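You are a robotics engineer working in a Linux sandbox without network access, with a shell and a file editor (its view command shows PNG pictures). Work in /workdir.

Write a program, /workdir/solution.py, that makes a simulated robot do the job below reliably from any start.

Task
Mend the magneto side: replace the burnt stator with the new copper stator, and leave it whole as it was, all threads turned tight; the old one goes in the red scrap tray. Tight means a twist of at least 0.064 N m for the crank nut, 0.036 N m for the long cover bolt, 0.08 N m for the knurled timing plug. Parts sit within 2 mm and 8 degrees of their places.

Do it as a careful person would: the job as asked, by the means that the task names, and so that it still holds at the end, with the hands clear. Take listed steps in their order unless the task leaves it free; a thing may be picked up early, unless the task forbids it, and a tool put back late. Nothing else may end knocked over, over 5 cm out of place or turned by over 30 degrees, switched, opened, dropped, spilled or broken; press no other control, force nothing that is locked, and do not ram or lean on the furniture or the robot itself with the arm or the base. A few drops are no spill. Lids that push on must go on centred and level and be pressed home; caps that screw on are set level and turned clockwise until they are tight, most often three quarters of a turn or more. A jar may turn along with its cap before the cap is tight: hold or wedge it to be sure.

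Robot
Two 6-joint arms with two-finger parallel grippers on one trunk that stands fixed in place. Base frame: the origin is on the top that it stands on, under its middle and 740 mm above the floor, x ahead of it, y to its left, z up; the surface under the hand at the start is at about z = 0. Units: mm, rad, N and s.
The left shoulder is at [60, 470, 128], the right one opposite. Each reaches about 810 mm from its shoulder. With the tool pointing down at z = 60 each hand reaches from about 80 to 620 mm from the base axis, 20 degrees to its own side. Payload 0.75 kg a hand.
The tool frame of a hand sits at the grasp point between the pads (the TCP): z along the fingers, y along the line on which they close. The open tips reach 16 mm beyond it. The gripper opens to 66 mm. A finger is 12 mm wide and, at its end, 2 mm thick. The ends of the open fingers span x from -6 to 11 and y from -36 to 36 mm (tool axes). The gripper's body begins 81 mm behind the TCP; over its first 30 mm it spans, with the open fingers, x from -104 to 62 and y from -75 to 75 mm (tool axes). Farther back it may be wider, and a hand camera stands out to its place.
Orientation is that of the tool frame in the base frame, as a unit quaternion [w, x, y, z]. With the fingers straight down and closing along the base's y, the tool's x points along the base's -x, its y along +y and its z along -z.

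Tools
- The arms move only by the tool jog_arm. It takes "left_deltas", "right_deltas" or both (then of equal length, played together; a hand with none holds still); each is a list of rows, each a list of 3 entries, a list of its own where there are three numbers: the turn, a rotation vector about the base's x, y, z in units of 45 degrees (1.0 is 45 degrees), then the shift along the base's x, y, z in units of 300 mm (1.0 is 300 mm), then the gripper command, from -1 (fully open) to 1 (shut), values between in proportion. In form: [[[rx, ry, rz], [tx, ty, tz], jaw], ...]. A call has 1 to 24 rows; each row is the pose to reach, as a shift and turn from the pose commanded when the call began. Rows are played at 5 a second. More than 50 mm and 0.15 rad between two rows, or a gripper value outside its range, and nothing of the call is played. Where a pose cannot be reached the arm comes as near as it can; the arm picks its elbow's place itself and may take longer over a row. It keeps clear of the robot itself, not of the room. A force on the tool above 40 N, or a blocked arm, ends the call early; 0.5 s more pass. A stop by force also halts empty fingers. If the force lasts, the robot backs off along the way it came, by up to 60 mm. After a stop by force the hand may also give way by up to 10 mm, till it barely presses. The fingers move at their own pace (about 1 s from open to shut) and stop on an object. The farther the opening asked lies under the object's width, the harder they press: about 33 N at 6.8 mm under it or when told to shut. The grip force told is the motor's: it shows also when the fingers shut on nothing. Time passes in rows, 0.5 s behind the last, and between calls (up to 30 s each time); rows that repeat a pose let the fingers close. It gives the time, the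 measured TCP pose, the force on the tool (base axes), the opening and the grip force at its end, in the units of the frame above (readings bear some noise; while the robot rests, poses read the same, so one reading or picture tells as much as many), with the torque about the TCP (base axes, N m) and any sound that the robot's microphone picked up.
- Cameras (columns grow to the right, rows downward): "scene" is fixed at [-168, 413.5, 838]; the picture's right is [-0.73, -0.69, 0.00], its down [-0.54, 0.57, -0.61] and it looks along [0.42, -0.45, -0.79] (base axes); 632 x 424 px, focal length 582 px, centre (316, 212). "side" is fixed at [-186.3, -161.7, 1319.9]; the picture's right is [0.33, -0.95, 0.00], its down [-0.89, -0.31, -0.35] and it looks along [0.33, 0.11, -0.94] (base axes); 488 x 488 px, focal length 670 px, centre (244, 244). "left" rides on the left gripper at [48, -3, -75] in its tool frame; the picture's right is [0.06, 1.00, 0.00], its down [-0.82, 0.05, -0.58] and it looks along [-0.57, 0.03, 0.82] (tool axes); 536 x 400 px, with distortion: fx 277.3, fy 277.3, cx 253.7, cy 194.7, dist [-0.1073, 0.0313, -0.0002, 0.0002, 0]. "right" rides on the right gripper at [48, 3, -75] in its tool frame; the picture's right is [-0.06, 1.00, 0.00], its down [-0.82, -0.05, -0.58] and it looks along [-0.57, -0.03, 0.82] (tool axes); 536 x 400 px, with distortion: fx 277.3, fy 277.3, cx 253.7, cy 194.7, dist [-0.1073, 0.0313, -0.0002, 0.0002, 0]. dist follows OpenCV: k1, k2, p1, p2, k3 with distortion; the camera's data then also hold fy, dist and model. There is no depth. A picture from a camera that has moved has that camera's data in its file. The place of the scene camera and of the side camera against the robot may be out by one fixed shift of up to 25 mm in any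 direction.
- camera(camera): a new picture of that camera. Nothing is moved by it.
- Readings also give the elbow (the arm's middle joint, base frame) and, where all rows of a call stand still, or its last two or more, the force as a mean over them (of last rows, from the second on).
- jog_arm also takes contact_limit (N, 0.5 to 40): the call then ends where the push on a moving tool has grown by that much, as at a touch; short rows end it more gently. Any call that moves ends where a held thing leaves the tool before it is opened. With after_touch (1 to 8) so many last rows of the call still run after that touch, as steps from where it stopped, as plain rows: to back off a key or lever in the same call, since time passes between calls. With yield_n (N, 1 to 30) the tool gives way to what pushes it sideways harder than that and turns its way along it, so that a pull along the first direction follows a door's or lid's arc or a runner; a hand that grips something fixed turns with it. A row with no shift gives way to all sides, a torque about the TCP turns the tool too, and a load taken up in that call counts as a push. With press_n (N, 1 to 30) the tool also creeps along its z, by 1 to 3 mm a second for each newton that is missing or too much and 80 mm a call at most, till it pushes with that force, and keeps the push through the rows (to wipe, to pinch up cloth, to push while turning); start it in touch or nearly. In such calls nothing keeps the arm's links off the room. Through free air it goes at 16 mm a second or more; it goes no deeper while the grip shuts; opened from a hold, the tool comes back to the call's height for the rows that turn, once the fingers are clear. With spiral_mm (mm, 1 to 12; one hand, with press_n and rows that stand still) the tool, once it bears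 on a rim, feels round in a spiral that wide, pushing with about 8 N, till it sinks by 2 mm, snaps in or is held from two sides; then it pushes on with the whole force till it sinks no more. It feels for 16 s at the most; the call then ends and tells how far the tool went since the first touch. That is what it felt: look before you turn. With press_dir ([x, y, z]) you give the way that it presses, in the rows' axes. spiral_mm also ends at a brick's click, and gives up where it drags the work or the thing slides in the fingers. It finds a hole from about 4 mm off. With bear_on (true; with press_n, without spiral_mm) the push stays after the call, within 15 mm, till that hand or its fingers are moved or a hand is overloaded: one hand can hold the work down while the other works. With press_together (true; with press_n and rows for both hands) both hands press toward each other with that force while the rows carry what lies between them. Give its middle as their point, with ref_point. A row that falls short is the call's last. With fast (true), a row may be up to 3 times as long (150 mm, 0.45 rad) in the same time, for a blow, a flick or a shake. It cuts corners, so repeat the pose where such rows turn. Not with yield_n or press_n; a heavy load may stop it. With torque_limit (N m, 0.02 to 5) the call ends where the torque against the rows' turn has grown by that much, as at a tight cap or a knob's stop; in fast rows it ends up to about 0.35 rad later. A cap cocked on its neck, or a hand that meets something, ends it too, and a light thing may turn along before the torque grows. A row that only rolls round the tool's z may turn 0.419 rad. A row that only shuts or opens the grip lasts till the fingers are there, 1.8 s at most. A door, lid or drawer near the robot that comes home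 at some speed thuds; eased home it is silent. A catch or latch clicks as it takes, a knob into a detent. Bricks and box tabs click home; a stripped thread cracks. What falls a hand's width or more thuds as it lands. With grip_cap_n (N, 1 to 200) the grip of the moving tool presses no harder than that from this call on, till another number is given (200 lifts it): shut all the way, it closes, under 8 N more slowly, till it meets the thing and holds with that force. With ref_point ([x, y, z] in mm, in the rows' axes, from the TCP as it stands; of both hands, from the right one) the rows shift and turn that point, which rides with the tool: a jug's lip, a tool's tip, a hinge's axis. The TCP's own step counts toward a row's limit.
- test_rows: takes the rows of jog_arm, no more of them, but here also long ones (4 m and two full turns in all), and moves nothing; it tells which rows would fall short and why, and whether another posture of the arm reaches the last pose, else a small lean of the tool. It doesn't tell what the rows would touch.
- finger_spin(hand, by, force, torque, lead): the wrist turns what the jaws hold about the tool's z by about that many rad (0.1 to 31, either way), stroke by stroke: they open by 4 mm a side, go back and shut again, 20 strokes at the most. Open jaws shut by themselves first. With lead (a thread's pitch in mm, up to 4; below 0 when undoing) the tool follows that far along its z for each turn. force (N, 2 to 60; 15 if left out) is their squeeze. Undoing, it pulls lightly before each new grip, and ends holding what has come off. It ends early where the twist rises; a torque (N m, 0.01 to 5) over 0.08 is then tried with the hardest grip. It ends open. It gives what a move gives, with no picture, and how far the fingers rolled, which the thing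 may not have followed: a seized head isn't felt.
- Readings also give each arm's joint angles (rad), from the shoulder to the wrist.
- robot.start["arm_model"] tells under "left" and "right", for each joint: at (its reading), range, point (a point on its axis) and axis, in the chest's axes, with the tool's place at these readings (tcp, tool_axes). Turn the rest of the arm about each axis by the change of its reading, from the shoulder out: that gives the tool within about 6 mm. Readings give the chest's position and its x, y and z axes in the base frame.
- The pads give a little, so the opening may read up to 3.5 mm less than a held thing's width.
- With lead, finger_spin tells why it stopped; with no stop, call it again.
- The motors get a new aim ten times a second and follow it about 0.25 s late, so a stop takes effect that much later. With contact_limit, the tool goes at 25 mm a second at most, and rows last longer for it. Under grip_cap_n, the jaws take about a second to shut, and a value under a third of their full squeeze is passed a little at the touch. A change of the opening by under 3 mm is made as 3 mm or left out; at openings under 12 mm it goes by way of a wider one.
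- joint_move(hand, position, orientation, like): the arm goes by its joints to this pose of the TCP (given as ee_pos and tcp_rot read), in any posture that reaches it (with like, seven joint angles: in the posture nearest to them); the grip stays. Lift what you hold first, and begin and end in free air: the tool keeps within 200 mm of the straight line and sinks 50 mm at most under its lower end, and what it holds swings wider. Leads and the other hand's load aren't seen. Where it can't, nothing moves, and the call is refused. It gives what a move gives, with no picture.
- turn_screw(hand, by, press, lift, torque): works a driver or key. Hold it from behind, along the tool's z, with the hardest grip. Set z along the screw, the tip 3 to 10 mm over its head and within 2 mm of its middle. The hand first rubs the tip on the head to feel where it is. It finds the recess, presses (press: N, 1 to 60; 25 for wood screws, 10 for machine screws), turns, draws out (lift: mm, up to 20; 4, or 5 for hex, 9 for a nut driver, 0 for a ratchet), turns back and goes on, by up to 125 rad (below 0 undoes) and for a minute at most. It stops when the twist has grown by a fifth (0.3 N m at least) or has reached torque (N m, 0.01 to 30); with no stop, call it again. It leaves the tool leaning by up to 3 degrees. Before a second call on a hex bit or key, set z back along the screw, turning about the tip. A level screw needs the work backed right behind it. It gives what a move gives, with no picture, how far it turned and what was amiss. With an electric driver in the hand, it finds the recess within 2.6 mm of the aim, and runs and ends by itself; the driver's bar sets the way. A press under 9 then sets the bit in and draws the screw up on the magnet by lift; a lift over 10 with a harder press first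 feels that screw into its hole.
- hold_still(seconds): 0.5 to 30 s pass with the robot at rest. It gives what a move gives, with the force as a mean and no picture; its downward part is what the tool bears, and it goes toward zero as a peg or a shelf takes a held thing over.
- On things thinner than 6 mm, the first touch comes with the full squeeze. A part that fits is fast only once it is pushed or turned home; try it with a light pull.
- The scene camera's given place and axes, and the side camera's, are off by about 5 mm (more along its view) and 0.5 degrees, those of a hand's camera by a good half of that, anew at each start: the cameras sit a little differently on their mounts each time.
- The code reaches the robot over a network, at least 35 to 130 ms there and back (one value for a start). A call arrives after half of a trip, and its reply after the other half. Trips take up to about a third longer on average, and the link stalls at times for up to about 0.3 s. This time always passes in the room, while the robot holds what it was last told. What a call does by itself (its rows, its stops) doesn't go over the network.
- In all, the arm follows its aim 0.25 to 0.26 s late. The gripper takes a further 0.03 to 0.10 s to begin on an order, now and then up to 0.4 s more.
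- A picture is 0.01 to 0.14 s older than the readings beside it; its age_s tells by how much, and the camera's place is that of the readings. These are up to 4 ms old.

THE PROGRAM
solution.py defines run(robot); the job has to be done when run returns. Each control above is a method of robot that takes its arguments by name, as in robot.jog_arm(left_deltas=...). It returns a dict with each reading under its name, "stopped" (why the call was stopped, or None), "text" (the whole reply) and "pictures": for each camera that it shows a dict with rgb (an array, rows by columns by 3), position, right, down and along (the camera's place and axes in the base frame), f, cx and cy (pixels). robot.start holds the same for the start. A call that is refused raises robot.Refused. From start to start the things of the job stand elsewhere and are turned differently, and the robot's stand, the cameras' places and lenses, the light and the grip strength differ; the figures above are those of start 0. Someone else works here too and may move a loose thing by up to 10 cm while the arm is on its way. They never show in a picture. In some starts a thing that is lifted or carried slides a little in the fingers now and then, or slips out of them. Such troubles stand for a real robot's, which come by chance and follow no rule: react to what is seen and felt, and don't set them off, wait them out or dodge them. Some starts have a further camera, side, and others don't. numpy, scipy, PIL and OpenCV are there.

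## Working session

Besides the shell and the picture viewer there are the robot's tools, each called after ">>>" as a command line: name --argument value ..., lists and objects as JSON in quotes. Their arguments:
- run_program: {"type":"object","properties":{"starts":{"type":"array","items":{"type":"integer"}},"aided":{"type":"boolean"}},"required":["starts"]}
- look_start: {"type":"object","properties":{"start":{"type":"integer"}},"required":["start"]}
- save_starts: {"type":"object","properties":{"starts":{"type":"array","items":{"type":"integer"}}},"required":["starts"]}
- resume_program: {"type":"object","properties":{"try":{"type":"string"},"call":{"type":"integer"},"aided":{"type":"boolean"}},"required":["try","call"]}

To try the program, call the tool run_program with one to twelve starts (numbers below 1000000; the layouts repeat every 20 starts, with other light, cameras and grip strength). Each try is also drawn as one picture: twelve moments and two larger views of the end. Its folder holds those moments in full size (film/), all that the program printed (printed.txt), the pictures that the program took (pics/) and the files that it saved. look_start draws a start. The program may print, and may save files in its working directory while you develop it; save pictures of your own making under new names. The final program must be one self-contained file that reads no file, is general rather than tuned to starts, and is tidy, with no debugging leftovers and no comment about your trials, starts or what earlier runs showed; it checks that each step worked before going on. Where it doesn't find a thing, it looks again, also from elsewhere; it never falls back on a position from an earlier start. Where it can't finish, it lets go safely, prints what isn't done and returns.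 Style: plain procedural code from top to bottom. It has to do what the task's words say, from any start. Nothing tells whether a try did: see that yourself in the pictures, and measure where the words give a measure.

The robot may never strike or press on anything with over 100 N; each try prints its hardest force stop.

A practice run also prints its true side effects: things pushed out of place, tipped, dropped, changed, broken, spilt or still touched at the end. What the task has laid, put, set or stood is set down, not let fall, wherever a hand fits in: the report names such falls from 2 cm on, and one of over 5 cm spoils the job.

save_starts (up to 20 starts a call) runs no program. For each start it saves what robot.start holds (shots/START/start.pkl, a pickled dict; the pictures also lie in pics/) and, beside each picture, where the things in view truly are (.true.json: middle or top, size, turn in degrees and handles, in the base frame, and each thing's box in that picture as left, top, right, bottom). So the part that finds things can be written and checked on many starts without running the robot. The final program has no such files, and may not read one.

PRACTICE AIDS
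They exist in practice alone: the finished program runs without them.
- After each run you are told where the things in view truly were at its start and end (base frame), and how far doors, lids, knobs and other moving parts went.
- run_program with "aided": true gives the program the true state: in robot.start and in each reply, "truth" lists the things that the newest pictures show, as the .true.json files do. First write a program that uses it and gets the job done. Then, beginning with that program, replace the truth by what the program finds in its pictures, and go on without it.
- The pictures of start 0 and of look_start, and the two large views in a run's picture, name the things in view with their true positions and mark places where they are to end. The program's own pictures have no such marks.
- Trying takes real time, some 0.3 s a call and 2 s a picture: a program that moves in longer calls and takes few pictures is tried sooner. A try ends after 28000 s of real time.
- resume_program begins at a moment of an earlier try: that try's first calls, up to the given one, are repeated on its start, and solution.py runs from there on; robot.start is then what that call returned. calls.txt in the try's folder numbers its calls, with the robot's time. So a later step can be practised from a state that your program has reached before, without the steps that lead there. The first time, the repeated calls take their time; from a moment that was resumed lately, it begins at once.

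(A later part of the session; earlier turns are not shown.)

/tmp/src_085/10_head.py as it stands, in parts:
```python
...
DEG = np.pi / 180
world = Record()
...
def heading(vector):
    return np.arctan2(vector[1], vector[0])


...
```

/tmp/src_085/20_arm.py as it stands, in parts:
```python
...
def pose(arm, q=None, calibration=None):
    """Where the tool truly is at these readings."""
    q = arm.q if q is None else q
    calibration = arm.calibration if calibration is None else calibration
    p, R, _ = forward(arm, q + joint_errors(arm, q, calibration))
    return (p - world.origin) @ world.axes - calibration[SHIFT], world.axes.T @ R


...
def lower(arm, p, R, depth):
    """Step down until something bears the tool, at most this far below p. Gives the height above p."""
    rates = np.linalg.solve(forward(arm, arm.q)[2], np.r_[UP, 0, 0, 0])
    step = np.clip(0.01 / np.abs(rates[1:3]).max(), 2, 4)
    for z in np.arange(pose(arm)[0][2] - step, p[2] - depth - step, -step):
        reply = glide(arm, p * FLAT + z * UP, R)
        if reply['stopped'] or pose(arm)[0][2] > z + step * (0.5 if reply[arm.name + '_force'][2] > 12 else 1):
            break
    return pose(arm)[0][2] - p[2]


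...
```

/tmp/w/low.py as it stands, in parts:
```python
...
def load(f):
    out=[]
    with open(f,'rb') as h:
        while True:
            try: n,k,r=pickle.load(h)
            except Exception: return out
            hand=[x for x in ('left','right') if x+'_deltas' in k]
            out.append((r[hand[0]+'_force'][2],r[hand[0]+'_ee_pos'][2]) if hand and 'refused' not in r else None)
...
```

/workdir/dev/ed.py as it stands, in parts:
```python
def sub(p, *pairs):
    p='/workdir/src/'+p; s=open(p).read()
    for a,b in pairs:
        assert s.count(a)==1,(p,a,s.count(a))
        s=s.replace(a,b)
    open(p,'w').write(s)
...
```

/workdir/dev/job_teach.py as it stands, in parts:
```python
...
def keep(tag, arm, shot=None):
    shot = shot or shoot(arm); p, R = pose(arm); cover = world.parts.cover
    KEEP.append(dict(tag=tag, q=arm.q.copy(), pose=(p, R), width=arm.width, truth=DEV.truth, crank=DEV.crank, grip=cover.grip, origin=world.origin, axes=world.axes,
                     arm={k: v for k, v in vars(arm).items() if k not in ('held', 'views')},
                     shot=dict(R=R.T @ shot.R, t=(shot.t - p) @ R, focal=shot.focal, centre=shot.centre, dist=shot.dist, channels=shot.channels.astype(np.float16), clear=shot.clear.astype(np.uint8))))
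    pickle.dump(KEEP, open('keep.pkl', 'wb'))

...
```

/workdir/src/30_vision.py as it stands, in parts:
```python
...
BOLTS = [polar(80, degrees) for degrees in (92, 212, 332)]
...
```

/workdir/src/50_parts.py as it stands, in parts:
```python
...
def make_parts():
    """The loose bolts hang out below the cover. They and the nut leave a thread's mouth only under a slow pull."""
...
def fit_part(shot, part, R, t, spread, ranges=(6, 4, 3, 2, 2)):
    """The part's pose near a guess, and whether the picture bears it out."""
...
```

```bash
cd /workdir && python - <<'E'
exec(open('dev/ed.py').read())
sub('20_arm.py',('''    """Step down until something bears the tool, at most this far below p. Gives the height above p."""
''','''    """Step down until something bears the tool, at most this far below p. Gives the height above p.

    Friction also holds the tool back for a step or two, so the weaker the upward force, the more it has to lag.
    """
'''),("""        if reply['stopped'] or pose(arm)[0][2] > z + step * (0.5 if reply[arm.name + '_force'][2] > 12 else 1):
""","""        force = reply[arm.name + '_force'][2]
        if reply['stopped'] or pose(arm)[0][2] > z + step * (0.5 if force > 12 else 1 if force > 0 else 2):
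"""))
E
cat > /tmp/w/te.py <<'E'
import glob,pickle,numpy as np,cv2,sys
from types import SimpleNamespace as Record
src=''.join(open(f).read() for f in sorted(glob.glob('/workdir/src/[1-6]*.py')))
exec(src); note=lambda *a:None
np.set_printoptions(precision=2,suppress=True,linewidth=220)
world.parts=make_parts(); cover=world.parts.cover
B=[b[:2] for b in BOLTS]
def truepose(o):
    a={}
    for t in o['truth']:
        if 'centre' not in t: continue
        c=np.array(t['centre'][:2])-o['crank'][:2]
        if 'bolt' in t['name']:
            i=int(np.argmin([np.linalg.norm(c-b) for b in B])); a[i]=c-B[i]
        if 'plug' in t['name']: a[3]=c
    ref=B+[np.zeros(2)]
    A=np.vstack([[[1,0,-ref[i][1]],[0,1,ref[i][0]]] for i in a]); x=np.linalg.lstsq(A,np.concatenate(list(a.values())),rcond=None)[0]; x[2]*=57.3
    return x,len(a)
def shot_of(o):
    s=Record(**o['shot']); s.channels=s.channels.astype(np.float32); s.clear=s.clear.astype(np.float32); return s
def tool(o,cal):
    arm=Record(**o['arm']); world.origin,world.axes=o['origin'],o['axes']; return pose(arm,o['q'],cal)
def est(o,axes,middle,supported):
    tilt=1e-3 if supported else 0.04
    f=fit_part(shot_of(o),cover,axes,middle,[2,1.5,0.2 if supported else 1.5,tilt/4,tilt,1e-3],(8,6,4,3,2,2)); return f.R,f.t
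def xyy(o,cal,R,t):
    p,A=tool(o,cal); w=A@R; return np.r_[(p+A@t)[:2],heading(w[:,0])/DEG]
def runs():
    for f in sorted(glob.glob('/workdir/runs/092*/keep.pkl')):
        K=pickle.load(open(f,'rb')); T={o['tag']:o for o in K[:3]}; cycles=[]
        for o in K[3:]:
            if o['tag']=='bench': cycles.append({})
            cycles[-1][o['tag']]=o
        yield f.split('/')[-2][-4:],T,[c for c in cycles if 'low' in c]
if __name__=='__main__':
  E={}
  for name,T,cycles in runs():
    for c in cycles:
        lo=c['low']; cal=lo['arm']['calibration']; tr,n=truepose(lo)
        if n<3: continue
        bias={}
        for tag,o in T.items():
            p,A=tool(o,cal); R,t=est(o,A.T,(cover.seat-p)@A,True); bias[tag]=xyy(o,cal,R,t); bias[tag+'u']=xyy(o,cal,*est(o,R,t,False))
        g=c['lifted']['grip']; R0,t0=g.R.T,-g.p@g.R
        e={'bench':xyy(lo,cal,R0,t0),'now':xyy(lo,cal,lo['grip'].R.T,-lo['grip'].p@lo['grip'].R)}
        for tag in ('high','mid','low'):
            e[tag+'S']=xyy(lo,cal,*est(c[tag],R0,t0,True)); e[tag+'U']=xyy(lo,cal,*est(c[tag],R0,t0,False))
        for k,v in e.items():
            E.setdefault(k,[]).append(tr-v)
            for b,w in bias.items(): E.setdefault(k+'-'+b,[]).append(tr-v+w)
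        print(name,'true',tr,'now err',tr-e['now'],'t36',bias['t36'],'t0',bias['t0'],'midS err',tr-e['midS'])
  for k,v in E.items():
    v=np.array(v)
    if '-' not in k or k.split('-')[0] in('now','midS','midU','bench'): print(k.ljust(12),'mean',v.mean(0),'rms',np.sqrt((v**2).mean(0)))
E
python /tmp/w/te.py
```

```text
t512 true [-0.25 -0.   -0.21] now err [-0.37  0.19 -0.26] t36 [0.54 0.21 0.1 ] t0 [ 0.21 -0.08  0.1 ] midS err [-0.3   0.37 -0.16]
t512 true [-0.25 -0.25 -0.21] now err [-0.54 -0.21 -0.11] t36 [0.54 0.21 0.1 ] t0 [ 0.21 -0.08  0.1 ] midS err [-0.51 -0.16  0.09]
t512 true [-0.5  -0.   -0.34] now err [-0.28  0.07 -0.25] t36 [0.54 0.21 0.1 ] t0 [ 0.21 -0.08  0.1 ] midS err [-0.24  0.11  0.15]
t521 true [-0.75 -0.    0.79] now err [-0.02 -0.18  0.47] t36 [ 0.1   0.36 -0.7 ] t0 [ 0.19  0.33 -0.5 ] midS err [-0.22 -0.09  0.57]
t521 true [-0.5   0.25  0.65] now err [-0.41  0.01  0.69] t36 [ 0.1   0.36 -0.7 ] t0 [ 0.19  0.33 -0.5 ] midS err [-0.6   0.06  0.89]
t521 true [-0.5  -0.    0.44] now err [-0.51 -0.28  0.55] t36 [ 0.1   0.36 -0.7 ] t0 [ 0.19  0.33 -0.5 ] midS err [-0.66 -0.17  0.75]
t524 true [-0.25 -0.25 -0.01] now err [-0.3  -0.01  0.05] t36 [ 0.06  0.08 -0.5 ] t0 [-0.09 -0.02 -0.6 ] midS err [-0.39  0.15  0.25]
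t524 true [-1.25 -1.5  -0.  ] now err [-0.45  0.25 -0.04] t36 [ 0.06  0.08 -0.5 ] t0 [-0.09 -0.02 -0.6 ] midS err [-0.43  0.32  0.26]
t524 true [-0.5  -0.5   0.23] now err [-0.51 -0.51  0.14] t36 [ 0.06  0.08 -0.5 ] t0 [-0.09 -0.02 -0.6 ] midS err [-0.63 -0.41  0.34]
t526 true [-0.75 -0.   -0.34] now err [-0.49  0.   -0.42] t36 [ 0.21 -0.2   0.3 ] t0 [ 0.31 -0.17  0.4 ] midS err [-0.53  0.22 -0.52]
t526 true [-0.5  -0.   -0.34] now err [-0.64 -0.03 -0.38] t36 [ 0.21 -0.2   0.3 ] t0 [ 0.31 -0.17  0.4 ] midS err [-0.64  0.11 -0.48]
t526 true [-0.75 -0.   -0.45] now err [-0.63 -0.25 -0.41] t36 [ 0.21 -0.2   0.3 ] t0 [ 0.31 -0.17  0.4 ] midS err [-0.7  -0.2  -0.51]
t530 true [-0.25 -0.   -0.21] now err [-0.01 -0.14 -0.5 ] t36 [-0.04  0.    0.6 ] t0 [-0.03  0.03  0.5 ] midS err [-0.26 -0.26 -0.9 ]
t530 true [-0.5  -0.   -0.34] now err [-0.39 -0.09 -0.51] t36 [-0.04  0.    0.6 ] t0 [-0.03  0.03  0.5 ] midS err [-0.65 -0.19 -0.81]
t530 true [-0.5   0.5  -0.14] now err [-0.28  0.53 -0.29] t36 [-0.04  0.    0.6 ] t0 [-0.03  0.03  0.5 ] midS err [-0.66  0.43 -0.59]
t534 true [-0.25 -0.   -0.23] now err [-0.16 -0.2  -0.14] t36 [ 0.28  0.2  -0.1 ] t0 [ 0.13  0.19 -0.2 ] midS err [-0.3  -0.18 -0.14]
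t534 true [-0.75 -0.   -0.1 ] now err [-0.53 -0.14 -0.01] t36 [ 0.28  0.2  -0.1 ] t0 [ 0.13  0.19 -0.2 ] midS err [-0.43 -0.14  0.19]
t534 true [-1.   -0.75 -0.21] now err [-0.87 -0.49 -0.17] t36 [ 0.28  0.2  -0.1 ] t0 [ 0.13  0.19 -0.2 ] midS err [-0.92 -0.46 -0.17]
t539 true [-0.25  0.25 -0.  ] now err [-0.51  0.18  0.05] t36 [ 0.61 -0.16 -0.9 ] t0 [ 0.51 -0.11 -0.6 ] midS err [-0.49  0.14  0.35]
t539 true [0.   0.25 0.11] now err [-0.37  0.58  0.08] t36 [ 0.61 -0.16 -0.9 ] t0 [ 0.51 -0.11 -0.6 ] midS err [-0.34  0.46  0.38]
t539 true [0.   0.5  0.88] now err [-0.2   0.12  0.94] t36 [ 0.61 -0.16 -0.9 ] t0 [ 0.51 -0.11 -0.6 ] midS err [-0.26  0.11  0.74]
t545 true [ 0.   -0.    0.31] now err [-0.1  -0.12  0.23] t36 [-0.17 -0.12 -0.2 ] t0 [-0.18 -0.07 -0.3 ] midS err [-0.43  0.11  0.33]
t545 true [-0.25 -0.5  -0.  ] now err [-0.66 -0.27  0.07] t36 [-0.17 -0.12 -0.2 ] t0 [-0.18 -0.07 -0.3 ] midS err [-0.8  -0.17  0.26]
t545 true [-0.5  -0.5   0.23] now err [-0.41 -0.34  0.21] t36 [-0.17 -0.12 -0.2 ] t0 [-0.18 -0.07 -0.3 ] midS err [-0.55 -0.18  0.31]
t553 true [-0.25 -0.    0.55] now err [-0.35  0.24  0.49] t36 [ 0.1  -0.03 -0.3 ] t0 [ 0.05  0.05 -0.4 ] midS err [-0.35  0.42  0.9 ]
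t565 true [-0.25  1.   -0.21] now err [-0.66  0.54 -0.17] t36 [ 0.16 -0.03 -0.2 ] t0 [ 0.14 -0.12 -0.1 ] midS err [-0.84  0.69 -0.07]
t565 true [-0.5   0.5  -0.13] now err [-0.44  0.42 -0.25] t36 [ 0.16 -0.03 -0.2 ] t0 [ 0.14 -0.12 -0.1 ] midS err [-0.76  0.64 -0.05]
t565 true [-0.5  -0.75  0.44] now err [-0.8  -0.17  0.16] t36 [ 0.16 -0.03 -0.2 ] t0 [ 0.14 -0.12 -0.1 ] midS err [-1.11  0.07  0.26]
t571 true [ 0.   -0.25  0.1 ] now err [-0.21 -0.13  0.28] t36 [ 0.17 -0.01 -0.1 ] t0 [ 0.34 -0.31 -0.1 ] midS err [-0.27 -0.05  0.28]
t571 true [ 0.   -0.25  0.1 ] now err [-0.09 -0.21 -0.06] t36 [ 0.17 -0.01 -0.1 ] t0 [ 0.34 -0.31 -0.1 ] midS err [-0.07 -0.17  0.04]
t571 true [-0.5   0.25  0.23] now err [-0.49  0.3   0.25] t36 [ 0.17 -0.01 -0.1 ] t0 [ 0.34 -0.31 -0.1 ] midS err [-0.51  0.35  0.35]
bench        mean [-0.45  0.03  0.02] rms [0.51 0.28 0.35]
bench-t46    mean [-0.33  0.02 -0.12] rms [0.49 0.26 0.3 ]
bench-t46u   mean [-0.37  0.03 -0.15] rms [0.53 0.28 0.29]
bench-t36    mean [-0.26  0.06 -0.15] rms [0.46 0.29 0.31]
bench-t36u   mean [-0.33  0.07 -0.15] rms [0.51 0.3  0.34]
bench-t0     mean [-0.3  -0.   -0.13] rms [0.46 0.28 0.28]
bench-t0u    mean [-0.37  0.03 -0.16] rms [0.51 0.29 0.3 ]
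now          mean [-0.41 -0.01  0.02] rms [0.46 0.28 0.35]
now-t46      mean [-0.28 -0.02 -0.12] rms [0.41 0.27 0.3 ]
now-t46u     mean [-0.33 -0.01 -0.15] rms [0.46 0.28 0.29]
now-t36      mean [-0.22  0.02 -0.15] rms [0.37 0.29 0.31]
now-t36u     mean [-0.28  0.03 -0.15] rms [0.42 0.29 0.34]
now-t0       mean [-0.26 -0.04 -0.13] rms [0.38 0.3  0.28]
now-t0u      mean [-0.32 -0.01 -0.16] rms [0.43 0.3  0.3 ]
highS        mean [-0.5   0.07  0.14] rms [0.55 0.3  0.49]
highU        mean [-0.41 -0.01  0.14] rms [0.46 0.29 0.5 ]
midS         mean [-0.51  0.06  0.11] rms [0.56 0.29 0.47]
midS-t46     mean [-0.39  0.06 -0.04] rms [0.53 0.28 0.21]
midS-t46u    mean [-0.43  0.06 -0.07] rms [0.57 0.29 0.24]
midS-t36     mean [-0.32  0.09 -0.07] rms [0.49 0.31 0.25]
midS-t36u    mean [-0.39  0.11 -0.07] rms [0.54 0.31 0.27]
midS-t0      mean [-0.36  0.03 -0.04] rms [0.49 0.29 0.24]
midS-t0u     mean [-0.43  0.06 -0.08] rms [0.54 0.3  0.25]
midU         mean [-0.45 -0.01  0.11] rms [0.5  0.29 0.45]
midU-t46     mean [-0.33 -0.02 -0.04] rms [0.43 0.26 0.24]
midU-t46u    mean [-0.37 -0.01 -0.07] rms [0.49 0.28 0.26]
midU-t36     mean [-0.26  0.02 -0.07] rms [0.39 0.28 0.27]
midU-t36u    mean [-0.33  0.03 -0.07] rms [0.44 0.28 0.29]
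midU-t0      mean [-0.3  -0.04 -0.04] rms [0.41 0.29 0.24]
midU-t0u     mean [-0.37 -0.01 -0.08] rms [0.46 0.3  0.25]
lowS         mean [-0.52  0.08  0.13] rms [0.57 0.3  0.45]
lowU         mean [-0.49  0.02  0.15] rms [0.53 0.3  0.48]
```

```bash
cd /workdir; ls; ls src; wc -l src/*; cat final.sh; cat build.sh
```

```text
__pycache__
build.sh
dev
final.sh
pics
runs
shots
solution.py
src
start0
10_head.py
20_arm.py
30_vision.py
40_calib.py
45_bench.py
50_parts.py
55_threads.py
60_job.py
90_dev.py
   96 src/10_head.py
  310 src/20_arm.py
  371 src/30_vision.py
  152 src/40_calib.py
  157 src/45_bench.py
  511 src/50_parts.py
  112 src/55_threads.py
  274 src/60_job.py
   48 src/90_dev.py
 2031 total
#!/bin/bash
# the program without the development notes
cd /workdir; cat src/[1-6]*.py | grep -v "^ *note(\|: note(" > solution.py; python -m py_compile solution.py
grep -n "note(\|true(\|DEV" solution.py; awk 'length>120{print FILENAME": "FNR": "length}' solution.py; wc -l solution.py
#!/bin/bash
# usage: build.sh [jobfile] [resume-run resume-call]
cd /workdir; job=${1:-src/60_job.py}
{ cat src/[1-5]*.py $job src/90_dev.py; if [ -n "$2" ]; then echo "RESUME = ('$2', $3)"; else echo "RESUME = None"; fi; } > solution.py
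python -m py_compile solution.py
```

```bash
cd /workdir; cat src/60_job.py
```

```text
# ---------------------------------------------------------------- the job

TRAY_PATCHES = [(square(50, 8), RED, 1), (square(50, 8), BENCH, -1), (square(72, 20), RED, -1),
                (square(72, 20), BENCH, 1), *edge_patches(lambda eye: visible([square(62, 22)], eye))]


def spot_tray(shot, near, radius, step):
    """The likeliest place of the scrap tray in a picture, leaving out what a held stator hides."""
    if shot.arm.held:
        shot = without(shot, circle(44, -8, 16) + pose(shot.arm)[0])
    return search(shot, TRAY_PATCHES, near * FLAT, radius, step, np.arange(0, 90, 5) * DEG)[0]


def bench_view(shot):
    """What a picture tells of the bench: the tint and weight of each cell, the likeliest tray and new stator."""
    shot.R, shot.t = lens_pose(shot.arm, shot.q, shot.arm.calibration)
    pixels, steepness = project(shot, GRID), shot.t[2] / np.linalg.norm(GRID - shot.t, axis=2)
    return Record(tint=sample(shot.tint, pixels), weight=sample(shot.clear, pixels) * np.float32(steepness ** 10),
                  tray=spot_tray(shot, shot.t, 280, 4),
                  copper=search(shot, COPPER_PATCHES, shot.t * FLAT, 280, 4, np.arange(0, 360, 10) * DEG)[0])


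def look_round(views):
    """Add views of the bench to these until they show the tray and the new stator. Gives the places of both.

    With its wrist turned, a hand also sees what lies close to its shoulder.
    """
    for radius, least_score in ((240, 0.35), (320, 0.25)):
        for arm, angle, degrees in product(world.arms, (-1.5, 0), (70, 35, -30, 0)):
            overlook(arm, degrees, radius, angle)
            views.append(bench_view(shoot(arm, True)))
        map_bench(views)
        tray = max((view.tray for view in views), key=lambda guess: guess.score)
        copper = max((view.copper for view in views), key=lambda guess: guess.score)
        note('tray', tray.t, tray.score, 'copper', copper.t, copper.score, true('red tray'), true('copper'))
        if tray.score > least_score + 0.15 and copper.score > least_score:
            return tray.t, copper.t
    raise Stuck('the scrap tray or the copper stator was not found')


def survey(robot):
    """Calibrate the arms, map the bench, find the tray and the new stator and choose places for the parts."""
    begin(robot)
    find_engine(robot.start)
    for arm in world.arms:
        overlook(arm, 0)
    views, parts = [], world.parts
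    for arm in world.arms:
        views += map(bench_view, calibrate(arm))
        overlook(arm, 0)
    tray, copper = look_round(views)
    world.tray = parts.burnt.spot = tray
    parts.copper.t = parts.copper.spot = copper
    parts.copper.placed = True
    world.room = np.minimum(world.room, around(tray) - 75)
    empty = np.where(around(copper) < 90, np.minimum(FROM_ENGINE, world.headroom), world.room)
    world.room = np.minimum(world.room, around(copper) - 45)
    choose_spots([parts.washer, parts.nut, parts.flywheel, parts.cover], [tray, copper])
    world.room = np.float32(empty)


def bolts_in_turn():
    """The bolts, with those first that the other arm than the one for the crank has to turn."""
    return sorted(BOLTS, key=lambda bolt: nearest_arm(bolt) is world.arm)


def undo_bolts(undone=0.0):
    """The loose bolts stay in their sleeves in the cover."""
    for bolt in bolts_in_turn():
        arm = nearest_arm(bolt)
        unscrew(arm, BOLT, bolt, undone)
        rise(arm, -4.5)
        leave_head(arm, BOLT)


def take_off_cover():
    """The cover is carried by its timing plug."""
    put_aside(world.parts.cover)
    world.outline = open_engine_outline
    jaws(world.arm, 66)
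    world.overviews = take_overviews()


def take_off_nut():
    arm, nut = world.arm, world.parts.nut
    unscrew(arm, NUT, CRANK)
    shut_on(arm, nut, choose_grip(arm, nut, [(np.eye(3), nut.spot)]))
    nut.mounted = False
    put_aside(nut)


def find_tray(arm):
    """Look for the tray anew, since it may have been moved."""
    for angle in (0, 2, -2):
        tray = spot_tray(look_at(arm, world.tray, 300, angle, CRANK), world.tray, 200, 2)
        note('tray', tray.t, tray.score, true('red tray'))
        if tray.score > (0.3 if arm.held else 0.5):
            world.tray = world.parts.burnt.spot = tray.t
            return
    raise Stuck('the scrap tray was not found')


def scrap_burnt_stator():
    """Pull the burnt stator off, set it down in the tray and see that it lies there."""
    arm, stator = nearest_arm(world.tray), world.parts.burnt

    def deliver():
        for _ in range(3):
            travel(arm, *tool_at(stator.grip, np.eye(3), world.tray, 32))
            tray = spot_tray(shoot(arm), world.tray, 130, 2)
            note('tray', tray.t, tray.score, true('red tray'))
            if tray.score > 0.15 and span(tray.t - world.tray) < 22:
                break
            find_tray(arm)
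        set_down(arm, world.tray + 4 * UP)
        rise(arm, 20)
        if not spot_part(shoot(arm), stator, [(world.tray + 4 * UP, 22)], False):
            raise Lost('the burnt stator does not lie in the tray')

    jaws(arm, 66)
    find_tray(arm)
    handle(arm, stator, (np.eye(3), world.tray), deliver)


def fit_copper_stator():
    """Set the copper stator on its place and press ever harder until it is heard to snap home."""
    stator = world.parts.copper
    arm = nearest_arm(stator.t)

    def deliver():
        world.snapped = False
        thread_on(arm, stator, 19, 1, 3)
        q = arm.q
        for newtons in (8, 12, 15, 18, 21, 24):
            if not world.snapped:
                press(arm, q, newtons)
                note(' press', newtons, pose(arm)[0], DEV.last[arm.name + '_force'], true('copper'))
        if not world.snapped:
            raise Stuck('the copper stator does not snap home')
        let_go_in_place(arm, stator)

    grip = choose_grip(arm, stator, [(np.eye(3), stator.seat)])
    jaws(arm, 66)
    travel(arm, *tool_at(grip, np.eye(3), stator.seat, 55))
    sight_engine(arm)
    handle(arm, stator, (np.eye(3), stator.seat), deliver)


def let_go_in_place(arm, part):
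    """Let go of a part on the engine and see that it sits in its place."""
    release(arm, part.opening)
    rise(arm, 45)
    jaws(arm, 66)
    if not is_seated(arm, part):
        raise Lost(f'the {part.name} does not sit in its place')
    part.R, part.t, part.mounted = np.eye(3), part.seat, True


def refit_flywheel():
    arm, flywheel = world.arm, world.parts.flywheel

    def deliver():
        thread_on(arm, flywheel, 33, 0, 3)
        let_go_in_place(arm, flywheel)

    handle(arm, flywheel, (np.eye(3), flywheel.seat), deliver)
    world.overviews = take_overviews()


def refit_washer():
    """The washer may catch on the thread, down which it slides once it is let go. A pinch shows it in place."""
    arm, washer = world.arm, world.parts.washer

    def deliver():
        thread_on(arm, washer, 18, 0, 14)
        release(arm, washer.opening)
        for height in (0.5, 1.3, -0.3, 2.1):
            go(arm, *tool_at(washer.grip, np.eye(3), washer.seat, height), height_within=0.7)
            jaws(arm, 0)
            note(' pinch', arm.width, pose(arm)[0], true('washer'))
            there = washer.widths[0] < arm.width < washer.widths[1]
            jaws(arm, washer.opening)
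            if there:
                washer.t, washer.mounted = washer.seat, True
                return rise(arm, 40)
        raise Lost('the washer is not on the crank')

    handle(arm, washer, (np.eye(3), washer.seat), deliver)


def refit_nut():
    """Set the nut on its thread with the wrist at the start of a stroke, and do it up."""
    arm, nut = world.arm, world.parts.nut

    def deliver():
        if arm.width > 17.2:
            set_down(arm, nut.spot)
            raise Lost('the crank nut is not held by its flats')
        axes = upright(arm, CRANK, stroke_ends(arm, CRANK)[1]) @ nut.grip.R.T
        thread_on(arm, nut, 8.8, 0, 2.8, spin(heading(axes[:, 0])))
        release(arm, 24)
        tighten(arm, NUT, CRANK)

    handle(arm, nut, (np.eye(3), nut.seat), deliver)


def refit_cover():
    """The cover slides down its dowels by itself: held fast, it would fight its bolts as they enter their threads."""
    arm, cover = world.arm, world.parts.cover

    def deliver():
        thread_on(arm, cover, 12.5, 12.5, 3)
        jaws(arm, cover.opening)
        let_go_in_place(arm, cover)

    handle(arm, cover, (np.eye(3), cover.seat), deliver)
    world.outline = closed_engine_outline


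def tighten_bolts():
    for bolt in bolts_in_turn():
        come_over(nearest_arm(bolt), bolt + BOLT.z * UP)
        tighten(nearest_arm(bolt), BOLT, bolt)


def tighten_plug():
    come_over(world.arm, PLUG.z * UP)
    tighten(world.arm, PLUG, CRANK)


def stand_clear():
    """Set down what is still held, open the fingers and take both hands away."""
    for arm in world.arms:
        if arm.held and span(pose(arm)[0]) > 20:
            p, R = tool_at(arm.held.grip, np.eye(3), arm.held.spot)
            travel(arm, p + 25 * UP, R)
            lower(arm, p, R, 14)
        release(arm, max(arm.width, 40))
        if pose(arm)[0][2] < 180:
            rise(arm, 40)
        park(arm)


def run(robot):
    world.parts = parts = make_parts()
    steps = [('survey the bench', lambda: survey(robot)),
             ('undo the cover bolts', undo_bolts),
             ('take off the cover', take_off_cover),
             ('take off the crank nut', take_off_nut),
             ('take off the washer', lambda: put_aside(parts.washer)),
             ('take off the flywheel', lambda: put_aside(parts.flywheel)),
             ('put the burnt stator in the scrap tray', scrap_burnt_stator),
             ('fit the copper stator', fit_copper_stator),
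             ('refit the flywheel', refit_flywheel),
             ('refit the washer', refit_washer),
             ('refit and tighten the crank nut', refit_nut),
             ('refit the cover', refit_cover),
             ('tighten the cover bolts', tighten_bolts),
             ('tighten the timing plug', tighten_plug)]
    done = 0
    try:
        for name, step in steps:
            note('==', name)
            step()
            done += 1
        print('The stator is replaced and the engine is whole again.')
    except Exception as trouble:
        note('STUCK', trouble, traceback.format_exc())
        print(f'Stopped because {trouble}. Not done:', '; '.join(name for name, _ in steps[done:]))
    try:
        if done:
            stand_clear()
    except (Stuck, Lost, robot.Refused) as trouble:
        print(f'The hands are not clear, because {trouble}.')
```

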